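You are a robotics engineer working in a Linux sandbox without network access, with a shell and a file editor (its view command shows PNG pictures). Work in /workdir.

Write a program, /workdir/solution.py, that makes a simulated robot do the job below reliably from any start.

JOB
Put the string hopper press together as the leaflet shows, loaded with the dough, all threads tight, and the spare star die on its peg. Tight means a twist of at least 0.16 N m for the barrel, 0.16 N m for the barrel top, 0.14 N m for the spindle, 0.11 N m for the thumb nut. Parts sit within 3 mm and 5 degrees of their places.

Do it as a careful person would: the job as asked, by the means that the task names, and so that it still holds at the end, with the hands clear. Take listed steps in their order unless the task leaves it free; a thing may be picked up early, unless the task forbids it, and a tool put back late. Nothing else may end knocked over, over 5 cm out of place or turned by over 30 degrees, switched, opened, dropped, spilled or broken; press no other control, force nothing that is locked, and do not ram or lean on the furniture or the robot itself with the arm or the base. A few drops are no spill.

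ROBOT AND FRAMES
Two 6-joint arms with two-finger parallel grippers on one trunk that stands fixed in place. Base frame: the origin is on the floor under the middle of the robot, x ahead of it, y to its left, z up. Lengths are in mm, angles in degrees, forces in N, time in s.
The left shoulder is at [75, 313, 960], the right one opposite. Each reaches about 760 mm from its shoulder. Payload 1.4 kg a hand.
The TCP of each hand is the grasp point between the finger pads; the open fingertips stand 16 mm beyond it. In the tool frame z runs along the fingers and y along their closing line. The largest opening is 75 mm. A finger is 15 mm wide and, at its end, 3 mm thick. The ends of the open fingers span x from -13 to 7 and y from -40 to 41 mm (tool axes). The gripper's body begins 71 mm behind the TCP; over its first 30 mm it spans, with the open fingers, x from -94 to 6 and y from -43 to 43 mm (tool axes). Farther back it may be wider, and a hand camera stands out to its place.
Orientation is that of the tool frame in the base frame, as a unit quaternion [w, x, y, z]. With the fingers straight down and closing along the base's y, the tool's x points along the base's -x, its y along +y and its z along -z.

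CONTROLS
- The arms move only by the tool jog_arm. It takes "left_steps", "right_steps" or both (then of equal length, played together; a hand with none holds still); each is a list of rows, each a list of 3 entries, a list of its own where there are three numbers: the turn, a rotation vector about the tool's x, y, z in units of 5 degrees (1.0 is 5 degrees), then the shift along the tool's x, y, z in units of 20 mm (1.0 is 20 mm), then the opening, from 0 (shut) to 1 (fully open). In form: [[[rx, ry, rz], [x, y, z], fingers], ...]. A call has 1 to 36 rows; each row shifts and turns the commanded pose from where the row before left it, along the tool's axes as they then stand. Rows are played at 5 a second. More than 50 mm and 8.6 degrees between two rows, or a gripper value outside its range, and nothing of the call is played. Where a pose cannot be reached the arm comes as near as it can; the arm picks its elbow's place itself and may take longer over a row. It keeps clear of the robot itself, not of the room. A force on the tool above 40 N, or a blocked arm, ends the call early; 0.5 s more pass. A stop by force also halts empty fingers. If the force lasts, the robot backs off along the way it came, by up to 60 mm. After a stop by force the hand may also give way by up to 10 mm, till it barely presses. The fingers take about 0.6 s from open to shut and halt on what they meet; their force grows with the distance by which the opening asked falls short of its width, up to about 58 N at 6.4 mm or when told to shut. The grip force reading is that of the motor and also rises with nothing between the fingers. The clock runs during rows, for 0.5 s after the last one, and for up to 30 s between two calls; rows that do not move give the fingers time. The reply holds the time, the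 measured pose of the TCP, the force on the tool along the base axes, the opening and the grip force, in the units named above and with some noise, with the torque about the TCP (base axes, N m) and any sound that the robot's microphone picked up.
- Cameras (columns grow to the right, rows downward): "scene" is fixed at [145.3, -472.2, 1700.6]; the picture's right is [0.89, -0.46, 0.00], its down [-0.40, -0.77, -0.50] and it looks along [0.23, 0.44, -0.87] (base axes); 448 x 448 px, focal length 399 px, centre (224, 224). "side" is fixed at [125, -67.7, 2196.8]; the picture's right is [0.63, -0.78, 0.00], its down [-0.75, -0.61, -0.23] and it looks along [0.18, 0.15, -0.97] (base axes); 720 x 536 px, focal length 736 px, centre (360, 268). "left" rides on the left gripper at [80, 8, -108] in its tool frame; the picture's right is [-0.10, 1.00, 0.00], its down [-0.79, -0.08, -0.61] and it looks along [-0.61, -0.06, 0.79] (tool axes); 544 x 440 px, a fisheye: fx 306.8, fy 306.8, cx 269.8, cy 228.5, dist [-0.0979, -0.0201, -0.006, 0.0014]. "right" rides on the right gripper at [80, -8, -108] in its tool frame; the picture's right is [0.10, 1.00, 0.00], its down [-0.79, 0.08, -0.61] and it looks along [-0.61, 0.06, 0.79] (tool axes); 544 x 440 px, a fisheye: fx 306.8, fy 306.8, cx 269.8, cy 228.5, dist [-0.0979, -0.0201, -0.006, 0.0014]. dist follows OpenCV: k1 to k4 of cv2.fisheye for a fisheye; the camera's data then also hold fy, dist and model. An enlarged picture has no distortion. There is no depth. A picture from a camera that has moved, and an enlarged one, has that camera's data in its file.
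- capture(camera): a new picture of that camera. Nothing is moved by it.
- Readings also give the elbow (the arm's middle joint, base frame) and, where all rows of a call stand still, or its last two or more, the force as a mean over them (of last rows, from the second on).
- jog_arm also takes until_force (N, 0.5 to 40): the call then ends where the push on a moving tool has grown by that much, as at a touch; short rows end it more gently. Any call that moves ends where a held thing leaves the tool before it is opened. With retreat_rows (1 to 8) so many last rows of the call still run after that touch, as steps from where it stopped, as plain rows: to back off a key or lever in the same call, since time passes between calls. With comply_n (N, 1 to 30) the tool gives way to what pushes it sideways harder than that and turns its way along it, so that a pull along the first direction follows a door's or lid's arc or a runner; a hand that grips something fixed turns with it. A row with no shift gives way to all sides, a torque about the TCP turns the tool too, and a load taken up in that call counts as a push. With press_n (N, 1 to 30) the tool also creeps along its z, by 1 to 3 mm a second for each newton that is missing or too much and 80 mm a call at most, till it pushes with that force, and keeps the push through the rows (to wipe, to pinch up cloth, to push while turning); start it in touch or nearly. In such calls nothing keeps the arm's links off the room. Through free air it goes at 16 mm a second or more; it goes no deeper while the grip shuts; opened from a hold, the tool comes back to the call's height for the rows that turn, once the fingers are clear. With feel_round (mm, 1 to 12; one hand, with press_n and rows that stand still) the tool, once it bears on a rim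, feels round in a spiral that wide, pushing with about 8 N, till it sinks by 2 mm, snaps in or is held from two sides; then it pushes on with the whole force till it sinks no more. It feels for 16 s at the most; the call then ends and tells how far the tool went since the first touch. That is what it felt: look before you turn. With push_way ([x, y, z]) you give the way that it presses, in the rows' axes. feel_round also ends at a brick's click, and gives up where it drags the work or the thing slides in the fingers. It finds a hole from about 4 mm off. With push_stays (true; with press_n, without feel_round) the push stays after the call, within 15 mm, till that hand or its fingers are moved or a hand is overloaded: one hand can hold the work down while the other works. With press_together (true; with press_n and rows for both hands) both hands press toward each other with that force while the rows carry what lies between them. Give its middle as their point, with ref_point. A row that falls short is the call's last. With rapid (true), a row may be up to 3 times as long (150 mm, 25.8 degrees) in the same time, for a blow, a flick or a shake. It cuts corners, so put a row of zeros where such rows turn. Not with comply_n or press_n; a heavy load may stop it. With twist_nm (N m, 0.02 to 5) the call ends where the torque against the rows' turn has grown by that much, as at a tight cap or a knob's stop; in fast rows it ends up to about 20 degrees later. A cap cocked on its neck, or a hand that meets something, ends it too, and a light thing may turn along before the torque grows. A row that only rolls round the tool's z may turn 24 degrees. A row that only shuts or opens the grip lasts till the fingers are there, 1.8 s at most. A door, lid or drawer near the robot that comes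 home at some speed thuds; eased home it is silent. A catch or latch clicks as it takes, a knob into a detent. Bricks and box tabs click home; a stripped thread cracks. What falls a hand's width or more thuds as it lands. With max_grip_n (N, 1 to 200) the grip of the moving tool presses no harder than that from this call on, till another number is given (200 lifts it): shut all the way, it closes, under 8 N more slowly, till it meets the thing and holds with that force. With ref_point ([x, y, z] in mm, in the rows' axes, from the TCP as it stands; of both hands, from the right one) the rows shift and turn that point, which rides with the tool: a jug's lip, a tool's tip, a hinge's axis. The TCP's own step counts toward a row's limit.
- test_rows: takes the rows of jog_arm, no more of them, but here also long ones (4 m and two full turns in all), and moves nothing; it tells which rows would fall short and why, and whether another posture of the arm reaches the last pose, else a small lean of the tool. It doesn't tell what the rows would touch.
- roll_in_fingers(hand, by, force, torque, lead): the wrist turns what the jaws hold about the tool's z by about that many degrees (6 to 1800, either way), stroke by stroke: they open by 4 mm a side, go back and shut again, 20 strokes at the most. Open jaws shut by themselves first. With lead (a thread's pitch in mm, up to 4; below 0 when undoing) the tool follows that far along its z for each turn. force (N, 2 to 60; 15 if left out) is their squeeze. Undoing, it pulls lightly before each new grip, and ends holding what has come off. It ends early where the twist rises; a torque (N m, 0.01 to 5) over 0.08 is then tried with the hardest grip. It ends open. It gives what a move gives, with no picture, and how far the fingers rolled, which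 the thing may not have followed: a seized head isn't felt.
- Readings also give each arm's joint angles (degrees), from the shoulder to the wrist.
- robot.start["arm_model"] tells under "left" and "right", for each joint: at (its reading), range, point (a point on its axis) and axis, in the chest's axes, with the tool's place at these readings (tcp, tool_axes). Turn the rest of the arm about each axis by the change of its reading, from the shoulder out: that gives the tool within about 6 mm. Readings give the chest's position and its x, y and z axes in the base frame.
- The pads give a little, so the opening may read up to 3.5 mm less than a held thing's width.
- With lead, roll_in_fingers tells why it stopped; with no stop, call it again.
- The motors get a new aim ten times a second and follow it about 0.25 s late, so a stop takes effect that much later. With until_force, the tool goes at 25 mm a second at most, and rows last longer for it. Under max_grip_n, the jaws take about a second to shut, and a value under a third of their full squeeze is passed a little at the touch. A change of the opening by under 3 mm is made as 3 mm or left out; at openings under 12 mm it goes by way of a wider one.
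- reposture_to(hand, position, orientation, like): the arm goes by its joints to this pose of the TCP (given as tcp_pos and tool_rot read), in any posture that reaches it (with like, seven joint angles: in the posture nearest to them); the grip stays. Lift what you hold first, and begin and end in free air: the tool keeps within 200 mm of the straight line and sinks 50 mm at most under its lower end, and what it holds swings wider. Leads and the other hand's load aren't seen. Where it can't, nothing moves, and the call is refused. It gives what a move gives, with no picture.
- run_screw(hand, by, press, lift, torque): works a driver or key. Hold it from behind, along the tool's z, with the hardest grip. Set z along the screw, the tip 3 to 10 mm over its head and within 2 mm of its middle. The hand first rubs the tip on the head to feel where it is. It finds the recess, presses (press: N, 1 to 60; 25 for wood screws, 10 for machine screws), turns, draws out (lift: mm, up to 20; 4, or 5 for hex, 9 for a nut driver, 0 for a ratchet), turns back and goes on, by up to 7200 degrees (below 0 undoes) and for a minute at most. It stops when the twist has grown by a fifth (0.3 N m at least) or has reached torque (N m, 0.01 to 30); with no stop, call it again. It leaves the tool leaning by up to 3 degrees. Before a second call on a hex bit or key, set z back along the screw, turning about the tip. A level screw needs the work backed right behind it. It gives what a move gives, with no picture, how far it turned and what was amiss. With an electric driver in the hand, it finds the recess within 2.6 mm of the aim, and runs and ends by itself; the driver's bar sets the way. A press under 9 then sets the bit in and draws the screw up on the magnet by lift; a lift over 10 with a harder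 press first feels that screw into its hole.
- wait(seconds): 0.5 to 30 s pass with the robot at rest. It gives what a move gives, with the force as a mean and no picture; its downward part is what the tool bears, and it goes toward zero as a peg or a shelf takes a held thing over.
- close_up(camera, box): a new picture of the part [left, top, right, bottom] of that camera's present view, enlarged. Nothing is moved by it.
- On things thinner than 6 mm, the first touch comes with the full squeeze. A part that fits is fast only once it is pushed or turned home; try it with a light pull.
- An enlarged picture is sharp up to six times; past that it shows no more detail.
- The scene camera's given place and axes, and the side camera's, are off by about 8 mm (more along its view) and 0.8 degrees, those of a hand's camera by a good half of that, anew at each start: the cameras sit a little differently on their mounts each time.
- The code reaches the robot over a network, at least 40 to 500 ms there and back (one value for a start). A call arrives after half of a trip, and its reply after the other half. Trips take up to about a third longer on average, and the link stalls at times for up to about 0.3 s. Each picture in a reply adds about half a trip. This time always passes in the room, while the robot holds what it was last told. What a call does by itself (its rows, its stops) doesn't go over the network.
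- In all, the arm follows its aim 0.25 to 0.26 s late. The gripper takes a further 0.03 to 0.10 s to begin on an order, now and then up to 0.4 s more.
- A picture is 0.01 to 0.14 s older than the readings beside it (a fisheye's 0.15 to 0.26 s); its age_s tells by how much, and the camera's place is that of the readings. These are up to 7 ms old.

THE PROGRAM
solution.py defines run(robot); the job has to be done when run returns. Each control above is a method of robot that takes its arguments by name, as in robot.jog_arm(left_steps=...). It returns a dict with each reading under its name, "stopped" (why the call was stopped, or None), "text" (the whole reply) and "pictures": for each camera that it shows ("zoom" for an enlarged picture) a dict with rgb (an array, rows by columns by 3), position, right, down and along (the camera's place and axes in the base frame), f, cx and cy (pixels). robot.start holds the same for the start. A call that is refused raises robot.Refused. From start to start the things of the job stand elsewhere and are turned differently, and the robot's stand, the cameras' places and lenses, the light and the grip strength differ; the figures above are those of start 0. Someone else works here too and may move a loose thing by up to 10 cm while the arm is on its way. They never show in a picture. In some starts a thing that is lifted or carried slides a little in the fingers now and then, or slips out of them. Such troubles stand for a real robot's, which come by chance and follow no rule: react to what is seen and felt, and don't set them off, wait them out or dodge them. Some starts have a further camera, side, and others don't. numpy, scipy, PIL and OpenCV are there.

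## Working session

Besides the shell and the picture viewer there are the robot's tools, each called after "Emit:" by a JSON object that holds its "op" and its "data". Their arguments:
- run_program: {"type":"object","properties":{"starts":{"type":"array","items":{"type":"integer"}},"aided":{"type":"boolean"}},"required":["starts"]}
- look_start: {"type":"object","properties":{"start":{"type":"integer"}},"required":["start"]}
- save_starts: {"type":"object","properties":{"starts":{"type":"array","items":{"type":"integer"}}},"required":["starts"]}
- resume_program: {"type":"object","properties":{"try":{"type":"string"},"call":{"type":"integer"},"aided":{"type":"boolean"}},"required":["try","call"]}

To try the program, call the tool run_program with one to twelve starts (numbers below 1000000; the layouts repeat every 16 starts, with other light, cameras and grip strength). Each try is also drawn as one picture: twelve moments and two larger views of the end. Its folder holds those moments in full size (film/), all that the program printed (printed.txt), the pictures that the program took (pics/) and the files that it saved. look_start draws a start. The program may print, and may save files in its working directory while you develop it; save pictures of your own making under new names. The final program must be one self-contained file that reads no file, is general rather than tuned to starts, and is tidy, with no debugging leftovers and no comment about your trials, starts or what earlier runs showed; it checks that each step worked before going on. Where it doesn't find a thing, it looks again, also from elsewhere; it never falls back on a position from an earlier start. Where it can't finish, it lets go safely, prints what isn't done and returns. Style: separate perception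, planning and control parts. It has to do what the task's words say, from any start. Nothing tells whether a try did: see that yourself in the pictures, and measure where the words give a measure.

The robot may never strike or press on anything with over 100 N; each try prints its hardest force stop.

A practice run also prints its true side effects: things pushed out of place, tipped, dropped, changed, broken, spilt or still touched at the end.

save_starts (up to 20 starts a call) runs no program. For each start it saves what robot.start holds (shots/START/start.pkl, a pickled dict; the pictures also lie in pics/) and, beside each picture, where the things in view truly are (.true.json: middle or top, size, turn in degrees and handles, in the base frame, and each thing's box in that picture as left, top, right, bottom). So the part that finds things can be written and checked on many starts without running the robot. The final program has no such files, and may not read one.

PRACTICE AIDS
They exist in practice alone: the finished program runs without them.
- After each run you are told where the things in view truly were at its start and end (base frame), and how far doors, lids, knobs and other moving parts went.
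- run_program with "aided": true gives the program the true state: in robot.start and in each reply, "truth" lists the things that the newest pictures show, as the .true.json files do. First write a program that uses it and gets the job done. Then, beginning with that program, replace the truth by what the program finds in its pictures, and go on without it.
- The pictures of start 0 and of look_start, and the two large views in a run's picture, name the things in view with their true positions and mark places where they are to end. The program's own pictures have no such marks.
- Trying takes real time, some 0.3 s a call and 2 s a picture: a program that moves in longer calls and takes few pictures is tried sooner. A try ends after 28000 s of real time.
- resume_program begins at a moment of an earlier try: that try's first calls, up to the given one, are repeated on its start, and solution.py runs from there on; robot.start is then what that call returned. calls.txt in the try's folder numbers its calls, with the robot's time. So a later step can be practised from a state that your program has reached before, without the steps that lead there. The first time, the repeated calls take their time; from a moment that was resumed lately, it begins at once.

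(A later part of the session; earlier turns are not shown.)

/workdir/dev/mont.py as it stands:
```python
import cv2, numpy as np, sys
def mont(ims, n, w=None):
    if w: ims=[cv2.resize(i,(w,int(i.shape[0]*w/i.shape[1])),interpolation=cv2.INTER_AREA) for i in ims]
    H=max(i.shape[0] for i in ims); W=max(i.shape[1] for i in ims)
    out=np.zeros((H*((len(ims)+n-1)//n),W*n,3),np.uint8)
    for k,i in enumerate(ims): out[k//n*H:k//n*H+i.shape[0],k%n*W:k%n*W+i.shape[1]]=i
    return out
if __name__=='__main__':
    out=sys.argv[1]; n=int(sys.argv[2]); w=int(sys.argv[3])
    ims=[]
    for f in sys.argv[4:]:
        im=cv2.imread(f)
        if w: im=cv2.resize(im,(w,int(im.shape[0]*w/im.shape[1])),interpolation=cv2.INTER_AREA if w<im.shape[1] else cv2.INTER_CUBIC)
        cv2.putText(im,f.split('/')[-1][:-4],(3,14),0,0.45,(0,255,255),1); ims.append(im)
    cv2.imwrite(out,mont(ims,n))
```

Emit:
{"op": "run_program", "data": {"starts": [27,42,24,20], "aided": true}}

```text
start 27: the program ran to its end; ended at 1800 s after 832 calls; force stops 0; side effects: none; picture: runs/054_start27/film.png
truly, at the start (base frame, mm): press stand middle [514.0, 171.0, 761.0], turned 19.0 degrees; brass die middle [415.0, 355.0, 735.0], turned -90.0 degrees; star die middle [415.0, 460.0, 735.0], turned -90.0 degrees; dough roll middle [536.0, 488.0, 751.0], turned 91.0 degrees; piston middle [410.0, -51.0, 736.0], turned -89.0 degrees; cross handle middle [487.0, -99.0, 731.0], turned -89.0 degrees; barrel middle [565.0, -47.0, 765.0], turned -89.0 degrees; barrel top middle [530.0, 384.0, 742.0], turned -80.0 degrees; spindle middle [568.0, -152.0, 769.0], turned -89.0 degrees; thumb nut middle [413.0, -156.0, 736.0], turned -89.0 degrees; parts tray middle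 [480.0, 415.0, 727.0], turned -90.0 degrees; parts tray middle [487.0, -109.0, 733.0], turned -89.0 degrees
truly, at the end (base frame, mm): press stand middle [401.0, 122.0, 761.0], turned 22.0 degrees; brass die middle [424.0, 130.0, 800.0], turned -123.0 degrees; star die middle [341.0, 98.0, 741.0], turned -104.0 degrees; dough roll middle [425.0, 129.0, 829.0], turned 50.0 degrees; piston middle [424.0, 130.0, 868.0], turned -69.0 degrees; cross handle middle [425.0, 131.0, 961.0], turned -5.0 degrees; barrel middle [425.0, 131.0, 831.0], turned -20.0 degrees; barrel top middle [425.0, 131.0, 880.0], turned -56.0 degrees; spindle middle [425.0, 131.0, 927.0], turned -6.0 degrees; thumb nut middle [425.0, 131.0, 974.0], turned -12.0 degrees; parts tray middle [480.0, 415.0, 727.0], turned -90.0 degrees; parts tray middle [487.0, -109.0, 733.0], turned -89.0 degrees
Attempt 1 to fit the spindle failed: the spindle is not where it was.
Attempt 2 to fit the spindle failed: the spindle is not where it was.
Attempt 3 to fit the spindle failed: the spindle is not where it was.
The press is together, and the star die is on its peg.
calls 832 real 2063s

start 42: the program ran to its end; ended at 772 s after 504 calls; force stops 0; side effects: none; picture: runs/054_start42/film.png
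truly, at the start (base frame, mm): press stand middle [582.0, -41.0, 761.0], turned -111.0 degrees; brass die middle [415.0, 155.0, 735.0], turned -90.0 degrees; star die middle [415.0, 260.0, 735.0], turned -90.0 degrees; dough roll middle [555.0, 287.0, 751.0], turned -38.0 degrees; piston middle [400.0, -246.0, 736.0], turned -88.0 degrees; cross handle middle [477.0, -293.0, 731.0], turned -88.0 degrees; barrel middle [555.0, -240.0, 765.0], turned -88.0 degrees; barrel top middle [590.0, 141.0, 742.0], turned 56.0 degrees; spindle middle [559.0, -345.0, 769.0], turned -88.0 degrees; thumb nut middle [404.0, -351.0, 736.0], turned -88.0 degrees; parts tray middle [477.0, -303.0, 733.0], turned -88.0 degrees; yellow t-shirt middle [532.0, 550.0, 742.0], its own corners (two of the hem, then the upper outer ends) [[481.0, 526.0, 723.0], [536.0, 556.0, 722.0], [565.0, 488.0, 721.0], [488.0, 665.0, 721.0]], the middle of its top edge [577.0, 585.0, 722.0], 22% lying open; parts tray middle [480.0, 215.0, 727.0], turned -90.0 degrees
truly, at the end (base frame, mm): press stand middle [397.0, -35.0, 761.0], turned -123.0 degrees; brass die middle [384.0, -56.0, 800.0], turned -114.0 degrees; star die middle [431.0, 18.0, 741.0], turned -60.0 degrees; dough roll middle [382.0, -57.0, 829.0], turned -84.0 degrees; piston middle [400.0, -246.0, 736.0], turned -88.0 degrees; cross handle middle [477.0, -293.0, 731.0], turned -88.0 degrees; barrel middle [384.0, -56.0, 831.0], turned 4.0 degrees; barrel top middle [590.0, 141.0, 742.0], turned 56.0 degrees; spindle middle [559.0, -345.0, 769.0], turned -88.0 degrees; thumb nut middle [404.0, -351.0, 736.0], turned -88.0 degrees; parts tray middle [477.0, -303.0, 733.0], turned -88.0 degrees; yellow t-shirt middle [532.0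, 550.0, 742.0], its own corners (two of the hem, then the upper outer ends) [[481.0, 526.0, 723.0], [536.0, 556.0, 722.0], [565.0, 488.0, 721.0], [488.0, 665.0, 721.0]], the middle of its top edge [577.0, 585.0, 722.0], 22% lying open; parts tray middle [480.0, 215.0, 727.0], turned -90.0 degrees
Attempt 1 to fit the dough failed: a move was stopped: stopped in row 10 (left hand): the held thing left the tool; the commanded pose is now the measured one.
Attempt 2 to fit the dough failed: the dough is not where it was.
Attempt 3 to fit the dough failed: the dough is not where it was.
Attempt 4 to fit the dough failed: the dough is not where it was.
Attempt 5 to fit the dough failed: the dough is not to be seen.
Attempt 6 to fit the dough failed: the dough is not where it was.
Stopped: it was not possible to fit the dough. Not done: dough, piston, barrel top, spindle, cross handle, thumb nut
calls 504 real 818s

start 24: the program ran to its end; ended at 1799 s after 906 calls; force stops 0; side effects: none; picture: runs/054_start24/film.png
truly, at the start (base frame, mm): press stand middle [573.0, 78.0, 761.0], turned 6.0 degrees; brass die middle [424.0, 261.0, 735.0], turned -87.0 degrees; star die middle [419.0, 366.0, 735.0], turned -87.0 degrees; dough roll middle [609.0, 389.0, 751.0], turned -113.0 degrees; piston middle [403.0, -140.0, 736.0], turned -96.0 degrees; cross handle middle [473.0, -198.0, 731.0], turned -96.0 degrees; barrel middle [558.0, -156.0, 765.0], turned -96.0 degrees; barrel top middle [518.0, 359.0, 742.0], turned 180.0 degrees; spindle middle [547.0, -260.0, 769.0], turned -96.0 degrees; thumb nut middle [393.0, -245.0, 736.0], turned -96.0 degrees; parts tray middle [486.0, 325.0, 727.0], turned -87.0 degrees; parts tray middle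 [472.0, -208.0, 733.0], turned -96.0 degrees
truly, at the end (base frame, mm): press stand middle [416.0, 76.0, 761.0], turned 21.0 degrees; brass die middle [439.0, 85.0, 800.0], turned -106.0 degrees; star die middle [356.0, 53.0, 741.0], turned -86.0 degrees; dough roll middle [440.0, 86.0, 829.0], turned -151.0 degrees; piston middle [439.0, 84.0, 868.0], turned -70.0 degrees; cross handle middle [439.0, 85.0, 961.0], turned -120.0 degrees; barrel middle [439.0, 85.0, 831.0], turned -16.0 degrees; barrel top middle [439.0, 85.0, 880.0], turned -159.0 degrees; spindle middle [439.0, 85.0, 927.0], turned -29.0 degrees; thumb nut middle [439.0, 85.0, 974.0], turned -55.0 degrees; parts tray middle [486.0, 325.0, 727.0], turned -87.0 degrees; parts tray middle [472.0, -208.0, 733.0], turned -96.0 degrees; yellow t-shirt middle [532.0, 650.0, 742.0], its own corners (two of the hem, then the upper outer ends) [[481.0, 626.0, 723.0], [536.0, 656.0, 722.0], [565.0, 588.0, 721.0], [488.0, 765.0, 721.0]], the middle of its top edge [578.0, 685.0, 722.0], 22% lying open
Attempt 1 to fit the piston failed: a move was stopped: stopped in row 4 (right hand): the held thing left the tool; the commanded pose is now the measured one.
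Attempt 2 to fit the piston failed: the stand is not to be seen.
Attempt 3 to fit the piston failed: the piston cannot be brought to its place.
The press is together, and the star die is on its peg.
calls 906 real 2186s

start 20: the program ran to its end; ended at 1209 s after 643 calls; force stops 0; side effects: none; picture: runs/054_start20/film.png
truly, at the start (base frame, mm): press stand middle [437.0, 146.0, 761.0], turned 25.0 degrees; brass die middle [367.0, 351.0, 735.0], turned -89.0 degrees; star die middle [366.0, 456.0, 735.0], turned -89.0 degrees; dough roll middle [430.0, 410.0, 751.0], turned -108.0 degrees; piston middle [365.0, -53.0, 736.0], turned -90.0 degrees; cross handle middle [440.0, -104.0, 731.0], turned -90.0 degrees; barrel middle [520.0, -54.0, 765.0], turned -90.0 degrees; barrel top middle [526.0, 357.0, 742.0], turned -63.0 degrees; spindle middle [519.0, -159.0, 769.0], turned -90.0 degrees; thumb nut middle [364.0, -158.0, 736.0], turned -90.0 degrees; parts tray middle [431.0, 412.0, 727.0], turned -89.0 degrees; parts tray middle [439.0, -114.0, 733.0], turned -90.0 degrees
truly, at the end (base frame, mm): press stand middle [341.0, 129.0, 761.0], turned 39.0 degrees; brass die middle [360.0, 144.0, 800.0], turned -154.0 degrees; star die middle [290.0, 90.0, 741.0], turned -172.0 degrees; dough roll middle [361.0, 146.0, 829.0], turned -144.0 degrees; piston middle [360.0, 144.0, 868.0], turned -70.0 degrees; cross handle middle [360.0, 145.0, 961.0], turned -23.0 degrees; barrel middle [360.0, 145.0, 831.0], turned -19.0 degrees; barrel top middle [360.0, 145.0, 880.0], turned -53.0 degrees; spindle middle [360.0, 145.0, 927.0], turned -22.0 degrees; thumb nut middle [360.0, 145.0, 974.0], turned -11.0 degrees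; parts tray middle [431.0, 412.0, 727.0], turned -89.0 degrees; parts tray middle [439.0, -114.0, 733.0], turned -90.0 degrees; yellow t-shirt middle [482.0, 750.0, 742.0], its own corners (two of the hem, then the upper outer ends) [[431.0, 727.0, 723.0], [486.0, 756.0, 722.0], [515.0, 688.0, 721.0], [438.0, 865.0, 721.0]], the middle of its top edge [528.0, 785.0, 722.0], 22% lying open
Attempt 1 to fit the barrel top failed: the barrel top is not where it was.
The press is together, and the star die is on its peg.
calls 643 real 1555s
```

```bash
cd /workdir; for s in 42; do grep "WATCH\|TROUBLE\|TEXT\|CLAIMS" runs/054_start$s/dev.log | grep -v "reposture_to None\|see_thread\|WATCH fit\|WATCH screw\|WATCH place" | cut -c1-190 | tail -42; done
```

```text
[380] CLAIMS piston 0.90(16) spindle 0.48(22) thumb nut 0.80(22) barrel top 0.81(16) cross handle 0.67(18)
[383] CLAIMS piston 0.90(16) barrel top 0.84(15) spindle 0.48(22) cross handle 0.67(18) thumb nut 0.80(22)
[386] CLAIMS piston 0.90(16) spindle 0.48(22) barrel top 0.74(14) cross handle 0.67(18) thumb nut 0.80(22)
[389] CLAIMS piston 0.90(16) barrel top 0.74(14) spindle 0.48(22) cross handle 0.67(18) thumb nut 0.80(22)
[392] CLAIMS spindle 0.48(22) piston 0.90(16) barrel top 0.74(16) cross handle 0.67(18) thumb nut 0.80(22)
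[397] CLAIMS piston 0.86(19) barrel top 0.74(16) spindle 0.56(25) cross handle 0.60(22) thumb nut 0.83(21)
[400] CLAIMS piston 0.71(18) barrel top 0.74(16) spindle 0.62(25) cross handle 0.77(21) thumb nut 0.64(21)
[403] CLAIMS piston 0.78(19) barrel top 0.74(16) spindle 0.59(26) cross handle 0.78(22) thumb nut 0.84(22)
[406] CLAIMS dough 0.20(439) piston 0.90(19) barrel top 0.74(16) spindle 0.41(26) cross handle 0.76(22) thumb nut 0.76(22)
[409] CLAIMS dough 0.20(439) piston 0.90(16) barrel top 0.74(16) spindle 0.50(22) cross handle 0.69(19) thumb nut 0.76(22)
[409] WATCH locate dough  off [-1. -1.] z 82 yaw 39 tilt 0 stand [383. -56.] -123 
[412] TROUBLE take dough the dough is not where it was ([382.0, -57.0, 829.0], [802.0, 856.0], -84.0, 0)
[412] TROUBLE fit dough the dough is not where it was ([382.0, -57.0, 829.0], [802.0, 856.0], -84.0, 0)
[415] WATCH step_back None  None 
[420] CLAIMS piston 0.90(16) spindle 0.50(22) thumb nut 0.76(22) dough 0.23(188) barrel top 0.81(16) cross handle 0.69(19)
[423] CLAIMS piston 0.90(16) dough 0.23(188) barrel top 0.83(15) spindle 0.50(22) cross handle 0.69(19) thumb nut 0.76(22)
[426] CLAIMS piston 0.90(16) spindle 0.50(22) barrel top 0.77(14) cross handle 0.69(19) thumb nut 0.76(22)
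[429] CLAIMS piston 0.90(16) barrel top 0.77(14) spindle 0.50(22) cross handle 0.69(19) thumb nut 0.76(22)
[432] CLAIMS spindle 0.50(22) dough 0.21(74) piston 0.90(16) barrel top 0.75(15) cross handle 0.69(19) thumb nut 0.76(22)
[437] CLAIMS piston 0.90(19) barrel top 0.75(15) spindle 0.44(25) cross handle 0.68(21) thumb nut 0.83(21)
[440] CLAIMS piston 0.80(18) barrel top 0.75(15) spindle 0.46(24) cross handle 0.70(21) thumb nut 0.58(21)
[443] CLAIMS piston 0.78(19) barrel top 0.75(15) spindle 0.62(26) cross handle 0.80(22) thumb nut 0.81(22)
[446] CLAIMS piston 0.90(18) barrel top 0.75(15) spindle 0.44(26) cross handle 0.75(22) thumb nut 0.78(21)
[449] CLAIMS piston 0.92(16) barrel top 0.75(15) spindle 0.39(21) cross handle 0.72(18) thumb nut 0.78(21)
[449] TROUBLE locate dough the dough is not to be seen ([382.0, -57.0, 829.0], [802.0, 856.0], -84.0, 0)
[449] TROUBLE fit dough the dough is not to be seen ([382.0, -57.0, 829.0], [802.0, 856.0], -84.0, 0)
[452] WATCH step_back None  None 
[457] CLAIMS piston 0.92(16) spindle 0.39(21) thumb nut 0.78(21) dough 0.26(185) barrel top 0.78(15) cross handle 0.72(18)
[460] CLAIMS piston 0.92(16) dough 0.26(185) barrel top 0.81(15) spindle 0.39(21) cross handle 0.72(18) thumb nut 0.78(21)
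[463] CLAIMS piston 0.92(16) spindle 0.39(21) thumb nut 0.78(21) barrel top 0.78(14) cross handle 0.72(18)
[466] CLAIMS piston 0.92(16) barrel top 0.78(14) spindle 0.39(21) cross handle 0.72(18) thumb nut 0.78(21)
[469] CLAIMS spindle 0.39(21) piston 0.92(16) barrel top 0.76(15) cross handle 0.72(18) thumb nut 0.78(21)
[474] CLAIMS piston 0.87(19) barrel top 0.76(15) spindle 0.36(21) cross handle 0.72(22) thumb nut 0.82(21)
[477] CLAIMS piston 0.80(17) barrel top 0.76(15) spindle 0.53(24) cross handle 0.68(20) thumb nut 0.60(20)
[480] CLAIMS piston 0.80(18) barrel top 0.76(15) spindle 0.62(25) cross handle 0.79(21) thumb nut 0.72(21)
[483] CLAIMS piston 0.87(19) barrel top 0.76(15) spindle 0.43(25) cross handle 0.75(23) thumb nut 0.72(22)
[486] CLAIMS dough 0.25(39) piston 0.88(16) barrel top 0.76(15) spindle 0.53(22) cross handle 0.69(19) thumb nut 0.72(22)
[486] WATCH locate dough  off [-1. -1.] z 82 yaw 39 tilt 0 stand [383. -56.] -123 
[499] TROUBLE take dough the dough is not where it was ([382.0, -57.0, 829.0], [802.0, 856.0], -84.0, 0)
[499] TROUBLE fit dough the dough is not where it was ([382.0, -57.0, 829.0], [802.0, 856.0], -84.0, 0)
[502] WATCH step_back None  None 
[502] WATCH put_back None  None 
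```

```bash
cd /workdir; grep "WATCH\|TROUBLE\|TEXT\|CLAIMS" runs/054_start24/dev.log | grep -v "reposture_to None\|see_thread\|WATCH fit\|WATCH screw\|WATCH place" | grep -A22 "confirm dough" | cut -c1-190; echo;  grep "WATCH\|TROUBLE\|TEXT\|CLAIMS" runs/054_start27/dev.log | grep -v "reposture_to None\|see_thread\|WATCH fit\|WATCH screw\|WATCH place" | grep -A22 "confirm barrel top" | cut -c1-190
```

```text
[360] WATCH confirm dough est z 82.0 off [-1. -3.] z 82 yaw -169 tilt 0 stand [429.  36.] 9 
[375] WATCH take piston  off [ -39. -227.] z 18 yaw -117 tilt 1 stand [439.  85.] 21 
[377] TEXT jog_arm stopped in row 4 (right hand): the held thing left the tool; the commanded pose is now the measured one ['stopped in row 4 (right hand): the held thing left the tool; the 
[378] TROUBLE bring piston a move was stopped: stopped in row 4 (right hand): the held thing left the tool; the commanded pose is now the measured one ([400.0, -143.0, 736.0], [724.0, 748.0]
[378] TROUBLE place piston a move was stopped: stopped in row 4 (right hand): the held thing left the tool; the commanded pose is now the measured one ([400.0, -143.0, 736.0], [724.0, 748.0]
[378] TROUBLE fit piston a move was stopped: stopped in row 4 (right hand): the held thing left the tool; the commanded pose is now the measured one ([400.0, -143.0, 736.0], [724.0, 748.0], 
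[381] WATCH step_back piston  off [ -39. -228.] z 4 yaw -115 tilt 0 stand [439.  85.] 21 
[384] CLAIMS piston 0.81(9) barrel top 0.81(24) spindle 0.53(18) cross handle 0.77(15) thumb nut 0.84(13)
[384] WATCH locate piston  off [ -39. -228.] z 4 yaw -115 tilt 0 stand [439.  85.] 21 
[395] WATCH take piston  off [ -43. -229.] z 18 yaw -115 tilt 1 stand [439.  85.] 21 
[399] TROUBLE bring piston the stand is not to be seen ([430.0, 37.0, 906.0], [894.0, 918.0], -106.0, 1)
[399] TROUBLE place piston the stand is not to be seen ([430.0, 37.0, 906.0], [894.0, 918.0], -106.0, 1)
[399] TROUBLE fit piston the stand is not to be seen ([430.0, 37.0, 906.0], [894.0, 918.0], -106.0, 1)
[401] WATCH step_back piston  off [-11. -49.] z 175 yaw -127 tilt 1 stand [439.  85.] 21 
[405] TROUBLE bring piston the piston cannot be brought to its place ([428.0, 37.0, 897.0], [885.0, 909.0], -106.0, 1)
[405] TROUBLE place piston the piston cannot be brought to its place ([428.0, 37.0, 897.0], [885.0, 909.0], -106.0, 1)
[405] TROUBLE fit piston the piston cannot be brought to its place ([428.0, 37.0, 897.0], [885.0, 909.0], -106.0, 1)
[407] WATCH step_back piston  off [-12. -49.] z 169 yaw -127 tilt 1 stand [439.  85.] 21 
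[428] WATCH put_back piston  off [ -40. -228.] z 4 yaw -114 tilt 0 stand [439.  85.] 21 
[444] WATCH take piston  off [ -42. -225.] z 12 yaw -114 tilt 1 stand [439.  85.] 21 
[447] WATCH bring piston  off [-3. -4.] z 159 yaw -92 tilt 1 stand [439.  85.] 21 -27.629594337008896
[461] WATCH put_in piston  off [ 1. -1.] z 136 yaw -91 tilt 0 stand [439.  85.] 21 
[464] WATCH confirm piston est z 136.0 off [-0. -1.] z 136 yaw -91 tilt 0 stand [439.  85.] 21 

[386] WATCH confirm barrel top est z 142.0 off [1. 1.] z 142 yaw -78 tilt 0 stand [424. 130.] 22 
[396] TROUBLE take spindle the spindle is not where it was ([568.0, -152.0, 769.0], [724.0, 814.0], -89.0, 0)
[396] TROUBLE fit spindle the spindle is not where it was ([568.0, -152.0, 769.0], [724.0, 814.0], -89.0, 0)
[399] WATCH step_back None  None 
[402] CLAIMS spindle 0.23(19) cross handle 0.77(17) thumb nut 0.90(15)
[405] CLAIMS spindle 0.23(23) cross handle 0.71(17) thumb nut 0.90(15)
[408] CLAIMS spindle 0.32(21) cross handle 0.68(17) thumb nut 0.90(15)
[411] CLAIMS spindle 0.23(21) cross handle 0.69(17) thumb nut 0.71(15)
[414] CLAIMS thumb nut 0.71(15) spindle 0.27(136) cross handle 0.69(17)
[419] CLAIMS thumb nut 0.71(15) spindle 0.27(136) cross handle 0.69(17)
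[422] CLAIMS thumb nut 0.71(15) spindle 0.27(136) cross handle 0.69(17)
[425] CLAIMS thumb nut 0.71(15) spindle 0.27(136) cross handle 0.69(17)
[428] CLAIMS thumb nut 0.71(15) spindle 0.27(136) cross handle 0.69(17)
[431] CLAIMS spindle 0.27(136) cross handle 0.69(17) thumb nut 0.71(15)
[431] WATCH locate spindle  off [ 144. -282.] z 4 yaw -111 tilt 0 stand [424. 130.] 22 
[434] TROUBLE take spindle the spindle is not where it was ([568.0, -152.0, 769.0], [724.0, 814.0], -89.0, 0)
[434] TROUBLE fit spindle the spindle is not where it was ([568.0, -152.0, 769.0], [724.0, 814.0], -89.0, 0)
[437] WATCH step_back None  None 
[442] CLAIMS spindle 0.26(20) cross handle 0.77(17) thumb nut 0.83(15)
[445] CLAIMS spindle 0.21(23) cross handle 0.68(17) thumb nut 0.83(15)
[448] CLAIMS spindle 0.33(20) cross handle 0.74(17) thumb nut 0.83(15)
[451] CLAIMS spindle 0.23(20) cross handle 0.67(17) thumb nut 0.74(15)
[454] CLAIMS thumb nut 0.74(15) cross handle 0.67(17)
```

```bash
cd /workdir/runs/054_start24; awk -F'[][]' '$2>=355 && $2<=378' dev.log | grep -v "TEXT reposture" | cut -c1-200
```

```text
[355] l settle<put_in t625 tip [438.1  49.2 872. ] lag [-0.09 -1.03  0.04  0.29 -0.15  0.02] mv [ 0.09 -0.19 -0.04  0.13 -0.51 -0.02] gap 33.4 5.8 f [-3.7  2.8 -2.8] m [-0.08, -0.06, 0.02]
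[356] l settle<put_in t626 tip [439.3  50.  872.1] lag [-0.01  0.04 -0.02 -0.35  0.36  0.03] mv [-0.09 -0.04  0.06 -0.18  0.22 -0.01] gap 33.4 5.5 f [-3.   1.9 -0.8] m [-0.01, 0.03, 0.04]
[357] l relax<settle t627 tip [438.2  48.2 872.3] lag [-0.19  0.02  0.01 -0.    0.02 -0.03] mv [ 0.19 -0.02 -0.01  0.   -0.02  0.03] gap 33.4 6.0 f [ 3.1 -2.6 -0.6] m [0.02, 0.09, -0.03]
[357] WATCH put_in dough  off [-1. -2.] z 108 yaw -169 tilt 1 stand [429.  36.] 9 
[358] l set_gap<let_go t633 tip [439.2  50.1 872.4] lag [-0.05 -0.2  -0.18 -0.27 -0.33  0.08] mv [-0.14 -0.03  0.02  0.03  0.32 -0.1 ] gap 38.7 0.0 f [-0.2  0.  -0.2] m [0.09, 0.02, 0.02]
[359] l follow<slide t636 tip [438.5  50.3 874.7] lag [-0.11 -4.12 -1.37  4.62 -0.06 -0.05] mv [ 0.03 -0.29 -0.13  0.46  0.03 -0.03] gap 38.7 0.0 f [  6.4  -4.6 -13.1] m [-0.17, -0.21, 0.05]
[359] WATCH place dough est z 82.0 off [-1. -3.] z 82 yaw -169 tilt 0 stand [429.  36.] 9 
[359] CHECKPOINT cp0359_place_dough 359 real 771s
[360] fit fix_hand sup 0.91 d [ 0.21  0.1   1.22 -0.06 -0.12 -0.15] sd [0.07 0.08 0.09 0.04 0.04 0.1 ]
[360] WATCH confirm dough est z 82.0 off [-1. -3.] z 82 yaw -169 tilt 0 stand [429.  36.] 9 
[360] WATCH fit dough est z 82.0 off [-1. -3.] z 82 yaw -169 tilt 0 stand [429.  36.] 9 
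[360] CHECKPOINT cp0360_fit_dough 360 real 773s
[361] l relax<travel t639 tip [439.4  49.6 871. ] lag [-0.   -0.29 -0.12  0.46  0.   -0.04] mv [ 0.    0.29  0.12 -0.46 -0.    0.04] gap 38.7 0.0 f [-0.8  1.1  0. ] m [0.06, 0.16, -0.01]
[362] l follow<travel t643 tip [308.2 415.8 951.1] lag [-0.05 -0.7   0.58  0.24 -0.03  0.26] mv [-59.03 -30.7   20.09  21.7    0.65  -1.4 ] gap 51.5 0.1 f [2.6 0.  0.9] m [0.08, -0.03, 0.06]
[363] r relax<travel t645 tip [ 304.5 -412.8  948.8] lag [ 0.15 -0.09 -0.28  0.07  0.04  0.07] mv [-0.15  0.09  0.28 -0.07 -0.04 -0.07] gap 37.8 0.0 f [-3.5  0.5 -2.6] m [-0.03, -0.05, 0.02]
[364] r follow<travel t649 tip [ 405.  -139.2  764.2] lag [ 0.09  1.02  0.28 -0.9   0.25  0.1 ] mv [ 48.18  29.89   9.5  -48.48  -1.55  -2.03] gap 37.8 0.1 f [ 0.4 -0.7  2.9] m [-0.01, 0.06, 0.0]
[365] fit fit_in_depth sup 0.88 d [ 6.3  12.29 -1.95  0.09  0.43 -0.  ] sd [0.15 0.11 0.15 0.13 0.14 0.01]
[366] r settle<take t650 tip [ 411.2 -123.   763.6] lag [-0.03  0.61 -0.29 -0.4   0.27  0.22] mv [ 1.84  2.15 -3.42  1.21  0.65  1.55] gap 37.8 0.1 f [-4.5 -2.2  0.2] m [0.03, -0.03, 0.04]
[367] r settle<take t652 tip [ 412.9 -124.3  763.8] lag [-0.11  0.05 -0.1  -0.47  0.15 -0.2 ] mv [ 0.11 -0.05  0.1  -0.35  0.91  0.2 ] gap 37.8 0.1 f [ 0.9 -0.8 -0.7] m [0.03, 0.08, 0.06]
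[368] r relax<settle t653 tip [ 412.9 -124.4  763.8] lag [ 0.05 -0.    0.   -0.02  0.1   0.01] mv [-0.05  0.   -0.    0.02 -0.1  -0.01] gap 37.8 0.1 f [ 0.3  0.4 -1.3] m [0.0, 0.03, -0.01]
[369] r follow<slide t655 tip [ 412.1 -124.   734.8] lag [-0.35  0.65  0.44 -0.72 -0.56 -0.49] mv [-0.27  4.36  1.12 -5.29 -0.59 -0.02] gap 37.8 0.1 f [1.6 1.3 2.3] m [-0.07, 0.02, -0.04]
[370] r settle<take t656 tip [ 413.3 -123.1  735.1] lag [-0.19 -0.02  0.02 -0.43  0.36 -0.01] mv [ 0.19  0.02 -0.02 -0.29  0.3   0.01] gap 37.8 0.1 f [ 2.4 -0.2 -1.1] m [0.01, 0.07, 0.03]
[371] r settle<take t658 tip [ 414.4 -125.   735.2] lag [-0.01  0.01 -0.02  0.09  0.47 -0.02] mv [-0.18 -0.03  0.04 -0.09  0.28  0.01] gap 37.8 0.1 f [-0.2  0.6 -0.1] m [0.08, -0.01, -0.01]
[372] r relax<settle t659 tip [ 414.2 -124.5  735.2] lag [-0.04  0.   -0.    0.    0.08  0.02] mv [ 0.04 -0.    0.   -0.   -0.08 -0.02] gap 37.8 0.2 f [-1.2 -0.2 -0.4] m [0.0, 0.0, -0.01]
[373] fit fit_in_depth sup 0.92 d [ 0.95  0.21 -0.9   0.13  0.43  0.  ] sd [0.08 0.05 0.07 0.07 0.07 0.01]
[374] r set_gap<close t662 tip [ 414.2 -124.6  735.2] lag [-0.07  0.   -0.    0.    0.02  0.01] mv [ 0.03  0.   -0.   -0.    0.06  0.01] gap 15.2 30.4 f [-0.   0.1  0. ] m [0.03, -0.02, -0.01]
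[375] r follow<slide t664 tip [ 411.3 -125.8  750.6] lag [-0.03 -1.12 -0.58  0.28 -0.02  0.05] mv [ 0.07 -2.39 -0.51  3.57  0.03 -0.01] gap 15.2 30.7 f [-0.1 -0.  -4.7] m [0.04, -0.04, -0.03]
[375] WATCH take piston  off [ -39. -227.] z 18 yaw -117 tilt 1 stand [439.  85.] 21 
[375] CHECKPOINT cp0375_take_piston 375 real 801s
[376] r relax<travel t665 tip [ 411.1 -125.3  750.7] lag [-0.07  0.04 -0.05  0.05  0.01 -0.02] mv [ 0.07 -0.04  0.05 -0.05 -0.01  0.02] gap 15.2 29.8 f [ 5.3  0.7 -1.1] m [-0.04, 0.11, 0.04]
[377] TEXT jog_arm stopped in row 4 (right hand): the held thing left the tool; the commanded pose is now the measured one ['stopped in row 4 (right hand): the held thing left the tool; the commanded 
[377] r follow<travel t668 tip [ 423.4 -119.8  815. ] lag [ 16.54  20.3  -54.49  33.43  -0.89  -1.23] mv [ 0.02 -6.09 -8.04 13.75  0.   -0.07] gap 8.2 0.1 f [1.1 0.1 0.8] m [-0.01, 0.04, -0.02]
[378] r send<follow t669 tip [ 423.7 -120.1  815. ] lag [ 0.05 -0.01  0.01  0.01  0.02  0.01] mv [-0.05  0.01 -0.01 -0.01 -0.02 -0.01] gap 8.2 0.1 f [-1.7 -1.6 -1. ] m [0.04, -0.02, 0.02]
[378] TROUBLE bring piston a move was stopped: stopped in row 4 (right hand): the held thing left the tool; the commanded pose is now the measured one ([400.0, -143.0, 736.0], [724.0, 748.0], -94.0, 0
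[378] TROUBLE place piston a move was stopped: stopped in row 4 (right hand): the held thing left the tool; the commanded pose is now the measured one ([400.0, -143.0, 736.0], [724.0, 748.0], -94.0, 0
[378] TROUBLE fit piston a move was stopped: stopped in row 4 (right hand): the held thing left the tool; the commanded pose is now the measured one ([400.0, -143.0, 736.0], [724.0, 748.0], -94.0, 0)
```

```bash
cd /workdir/runs/054_start27; awk -F'[][]' '$2>=388 && $2<=397' dev.log | grep -v "TEXT reposture" | cut -c1-200; ls v03[89]* v04*; grep "WATCH take spindle" dev.log
```

```text
[388] l relax<travel t814 tip [423.2 120.1 915.1] lag [-0.05 -0.01 -0.04  0.06  0.01 -0.02] mv [ 0.05  0.01  0.04 -0.06 -0.01  0.02] gap 74.1 0.0 f [ 2.3 -0.9  0.5] m [0.04, 0.04, 0.0]
[389] l follow<travel t818 tip [305.4 412.7 952.2] lag [-0.3  -0.41  0.51 -0.55 -0.16 -0.3 ] mv [-53.   -30.03  28.85   1.68   0.4   -1.54] gap 74.1 0.1 f [4.4 0.9 2.1] m [0.01, 0.08, 0.04]
[390] r relax<travel t819 tip [ 303.2 -415.5  951.6] lag [ 0.03  0.62 -0.55  0.4  -0.26 -0.24] mv [-0.03 -0.62  0.55 -0.4   0.26  0.24] gap 46.0 0.1 f [-2.9  1.3 -1.7] m [-0.02, 0.03, -0.02]
[391] r follow<travel t824 tip [ 562.5 -172.8  829.6] lag [ 0.11  0.98  0.45 -0.68  0.19 -0.2 ] mv [ 37.64  32.82  -3.87 -63.43  -1.55  -1.32] gap 46.0 0.1 f [-0.4  0.3  2.8] m [-0.01, 0.07, -0.06]
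[392] fit fit_in_depth sup 0.95 d [ 1.89  0.26  0.65  0.11  0.   -0.  ] sd [0.81 0.3  0.34 0.17 0.33 0.01]
[393] r settle<take t826 tip [ 562.9 -171.5  830.1] lag [ 0.   -0.    0.   -0.92 -0.34  0.01] mv [-0.    0.   -0.   -0.21 -0.52 -0.01] gap 46.0 0.1 f [-0.8 -1.1 -0.1] m [0.0, 0.03, -0.01]
[394] r relax<settle t827 tip [ 562.8 -171.6  830. ] lag [-0.01 -0.   -0.01 -0.02 -0.07 -0.01] mv [0.01 0.   0.01 0.02 0.07 0.01] gap 46.0 0.1 f [0.4 0.2 0.1] m [-0.03, 0.04, 0.01]
[395] r follow<slide t830 tip [ 564.9 -169.9  785.7] lag [ 0.15  0.82  0.26 -0.28  0.31 -0.45] mv [ 0.21  6.05  1.6  -7.7   0.31  0.02] gap 46.0 0.0 f [ 0.4 -0.5  2.8] m [0.04, 0.07, 0.02]
[396] fit fit_in_depth sup 0.77 d [-1.11  0.65  0.66  0.05 -0.08 -0.  ] sd [0.64 0.25 0.09 0.16 0.32 0.01]
[396] fit fit_in_depth sup 0.78 d [-1.12  0.65  0.66  0.05 -0.08 -0.  ] sd [0.64 0.25 0.09 0.16 0.32 0.01]
[396] fit fit_in_depth sup 0.77 d [-1.11  0.65  0.66  0.05 -0.08 -0.  ] sd [0.65 0.25 0.09 0.16 0.32 0.01]
[396] fit fit_in_depth sup 0.77 d [-1.13  0.64  0.66  0.05 -0.08 -0.  ] sd [0.64 0.25 0.09 0.16 0.32 0.01]
[396] fit fit_in_depth sup 0.77 d [-1.13  0.65  0.67  0.05 -0.07 -0.  ] sd [0.64 0.25 0.09 0.16 0.32 0.01]
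[396] TROUBLE take spindle the spindle is not where it was ([568.0, -152.0, 769.0], [724.0, 814.0], -89.0, 0)
[396] TROUBLE fit spindle the spindle is not where it was ([568.0, -152.0, 769.0], [724.0, 814.0], -89.0, 0)
[397] r relax<step_back t832 tip [ 564.9 -170.4  785.9] lag [ 0.08  0.04  0.01 -0.09  0.09  0.02] mv [-0.08 -0.04 -0.01  0.09 -0.09 -0.02] gap 46.0 0.0 f [ 3.3  0.5 -1.7] m [0.05, -0.05, -0.02]
v0386.jpg
v0392.jpg
v0396.jpg
v0434.jpg
v0474.jpg
[524] WATCH take spindle  off [ 142. -283.] z 33 yaw -111 tilt 1 stand [424. 130.] 22 
```

```bash
cd /workdir/runs/054_start27; python3 ../../dev/mont.py /tmp/m.png 3 500 v0392.jpg v0396.jpg v0474.jpg; cd ../054_start42; grep -n "WATCH bring dough" dev.log; awk -F'[][]' '$2>=345 && $2<=377' dev.log | grep -v "TEXT reposture" | cut -c1-200 | tail -32
```

```text
416:[291] WATCH bring dough  off [-2. -2.] z 163 yaw 40 tilt 1 stand [383. -56.] -123 -49.11772432151361
[354] l follow<travel t542 tip [303.4 413.8 949.2] lag [-0.09 -0.59  0.57 -0.6   0.35  0.12] mv [-64.88 -40.76  59.25 -18.49   1.64   2.75] gap 10.1 0.1 f [3.8 0.7 1.8] m [-0.04, 0.05, -0.04]
[355] r relax<travel t543 tip [ 304.7 -415.1  952.1] lag [ 0.    0.08  0.11  0.04 -0.02 -0.  ] mv [-0.   -0.08 -0.11 -0.04  0.02  0.  ] gap 73.9 0.2 f [ 1.4 -0.7  1.6] m [0.01, 0.03, 0.0]
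[356] r follow<travel t546 tip [ 461.6 -338.9  970.3] lag [ 0.17  0.8  -0.72  0.75 -0.14 -0.19] mv [ 19.27  38.1  -54.6   21.59  -0.58  -0.61] gap 73.9 0.0 f [-6.2  0.2 -2.8] m [-0.05, -0.03, -0.05]
[357] CLAIMS piston 0.84(19) barrel top 0.75(15) spindle 0.49(25) cross handle 0.69(21) thumb nut 0.85(21)
[358] r relax<travel t548 tip [ 462.  -339.4  969.9] lag [ 0.04 -0.19  0.31 -0.1  -0.05 -0.03] mv [-0.04  0.19 -0.31  0.1   0.05  0.03] gap 73.9 0.1 f [3.7 0.  2. ] m [0.02, 0.01, -0.03]
[359] r follow<travel t550 tip [ 458.5 -272.2  967.6] lag [ 0.37 -0.43 -0.27  0.17  0.33  0.61] mv [ 7.94 -1.47  2.85 -0.48  2.22 23.69] gap 73.9 0.0 f [5.3 0.  1.8] m [0.05, 0.03, 0.1]
[360] CLAIMS piston 0.77(18) barrel top 0.75(15) spindle 0.52(24) cross handle 0.76(21) thumb nut 0.60(20)
[361] r relax<travel t552 tip [ 458.1 -272.4  966.9] lag [ 0.07  0.05 -0.25  0.12  0.08  0.02] mv [-0.07 -0.05  0.25 -0.12 -0.08 -0.02] gap 73.9 0.0 f [-2.7 -1.  -1.1] m [0.0, 0.0, 0.03]
[362] r follow<travel t555 tip [ 494.6 -401.1  968.4] lag [-0.32  0.28  0.17  0.66 -0.3  -0.58] mv [-14.87   8.6  -15.07   1.34  -6.54 -48.89] gap 73.9 0.0 f [-5.4  1.7 -2.5] m [-0.03, -0.06, -0.07]
[363] CLAIMS piston 0.75(18) barrel top 0.75(15) spindle 0.62(25) cross handle 0.76(22) thumb nut 0.89(21)
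[364] r relax<travel t556 tip [ 494.6 -400.8  968.3] lag [-0.07  0.04 -0.11  0.06 -0.1  -0.02] mv [ 0.07 -0.04  0.11 -0.06  0.1   0.02] gap 73.9 0.0 f [ 0.5 -0.5 -0.7] m [0.01, 0.0, 0.01]
[365] r follow<travel t559 tip [ 369.8 -340.1  968.3] lag [ 0.4  -0.55  0.12 -0.18  0.43  0.58] mv [  5.2  -30.66  46.68 -11.55   4.32  25.  ] gap 73.9 0.0 f [ 6.8 -1.   3.1] m [-0.01, 0.11, 0.05]
[366] CLAIMS dough 0.34(441) piston 0.88(18) barrel top 0.75(15) spindle 0.44(25) cross handle 0.77(22) thumb nut 0.80(22)
[367] r relax<travel t561 tip [ 369.6 -340.3  967.9] lag [ 0.05 -0.08 -0.   -0.02  0.06  0.09] mv [-0.05  0.08  0.    0.02 -0.06 -0.09] gap 73.9 0.0 f [-1.3 -0.1 -0.9] m [0.01, -0.01, 0.02]
[368] r follow<travel t564 tip [ 392.  -136.4  970.4] lag [ 0.07  0.68 -0.58  0.29  0.09 -0.4 ] mv [ 33.07  13.93 -19.93   5.82  -0.24   0.39] gap 73.9 0.0 f [-7.9 -4.  -4.2] m [0.03, -0.02, -0.03]
[369] CLAIMS dough 0.34(441) piston 0.90(16) barrel top 0.75(15) spindle 0.48(22) cross handle 0.67(18) thumb nut 0.80(22)
[369] WATCH locate dough  off [-1. -1.] z 82 yaw 39 tilt 0 stand [383. -56.] -123 
[370] r relax<travel t566 tip [ 392.2 -136.4  970.7] lag [ 0.02  0.    0.09 -0.03 -0.01 -0.1 ] mv [-0.02 -0.   -0.09  0.03  0.01  0.1 ] gap 63.0 0.1 f [-1.7 -1.7 -1.6] m [0.03, -0.03, -0.01]
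[371] r follow<travel t570 tip [ 238.7 -470.8  792.3] lag [-0.58  0.83  0.6  -1.06 -0.07  0.21] mv [-68.78 -18.72  69.42 -54.98   0.99   0.82] gap 63.0 0.0 f [ 1.1 -0.1  2.8] m [0.03, 0.07, 0.0]
[372] fit fit_in_depth sup 0.26 d [-3.24 -3.46  0.55 -0.1   0.21  0.  ] sd [0.3  0.5  1.2  0.34 0.23 0.01]
[372] fit fit_in_depth sup 0.23 d [-6.53  1.82 -1.02 -0.16  0.19  0.  ] sd [0.29 0.46 1.13 0.29 0.2  0.01]
[372] fit fit_in_depth sup 0.27 d [-3.58 -2.92  0.57 -0.1   0.23  0.  ] sd [0.3  0.49 1.26 0.32 0.23 0.01]
[372] fit fit_in_depth sup 0.23 d [-4.96 -0.68  1.78 -0.12  0.23  0.  ] sd [0.52 0.88 1.88 0.32 0.23 0.01]
[372] fit fit_in_depth sup 0.26 d [-3.51 -3.01  1.18 -0.12  0.2   0.  ] sd [0.33 0.53 1.19 0.34 0.24 0.01]
[372] TROUBLE take dough the dough is not where it was ([382.0, -57.0, 829.0], [802.0, 856.0], -84.0, 0)
[372] TROUBLE fit dough the dough is not where it was ([382.0, -57.0, 829.0], [802.0, 856.0], -84.0, 0)
[373] r relax<step_back t571 tip [ 238.8 -470.6  792.2] lag [-0.07  0.03 -0.04  0.03 -0.02  0.03] mv [ 0.07 -0.03  0.04 -0.03  0.02 -0.03] gap 63.0 0.1 f [ 0.1  0.8 -0.5] m [-0.02, -0.04, 0.0]
[374] r set_gap<step_back t573 tip [ 239.  -470.5  792.2] lag [-0.11  0.03 -0.04  0.03 -0.    0.01] mv [ 0.04  0.   -0.   -0.   -0.02  0.02] gap 72.8 0.0 f [0.4 0.2 0. ] m [-0.02, 0.01, 0.03]
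[375] r follow<slide t575 tip [ 236.  -467.   819.9] lag [-0.1  -1.09 -0.66  0.87 -0.02 -0.02] mv [ 0.16 -5.35 -1.95  7.31  0.03  0.08] gap 72.8 0.0 f [-0.6 -0.2 -3.2] m [-0.02, -0.04, 0.05]
[375] WATCH step_back None  None 
[376] r relax<travel t575 tip [ 235.7 -467.1  819.7] lag [ 0.08 -0.04 -0.02  0.03  0.02  0.09] mv [-0.08  0.04  0.02 -0.03 -0.02 -0.09] gap 72.8 0.1 f [-0.7 -0.5  0.2] m [-0.02, -0.01, 0.03]
[377] r follow<travel t578 tip [ 305.7 -414.6  947.7] lag [ 0.33 -0.85 -0.79  0.92 -0.06 -0.15] mv [ 18.08  -4.22 -26.82  30.22  -0.6    0.21] gap 72.8 0.1 f [-0.5 -0.3 -3.1] m [-0.06, -0.06, -0.05]
```

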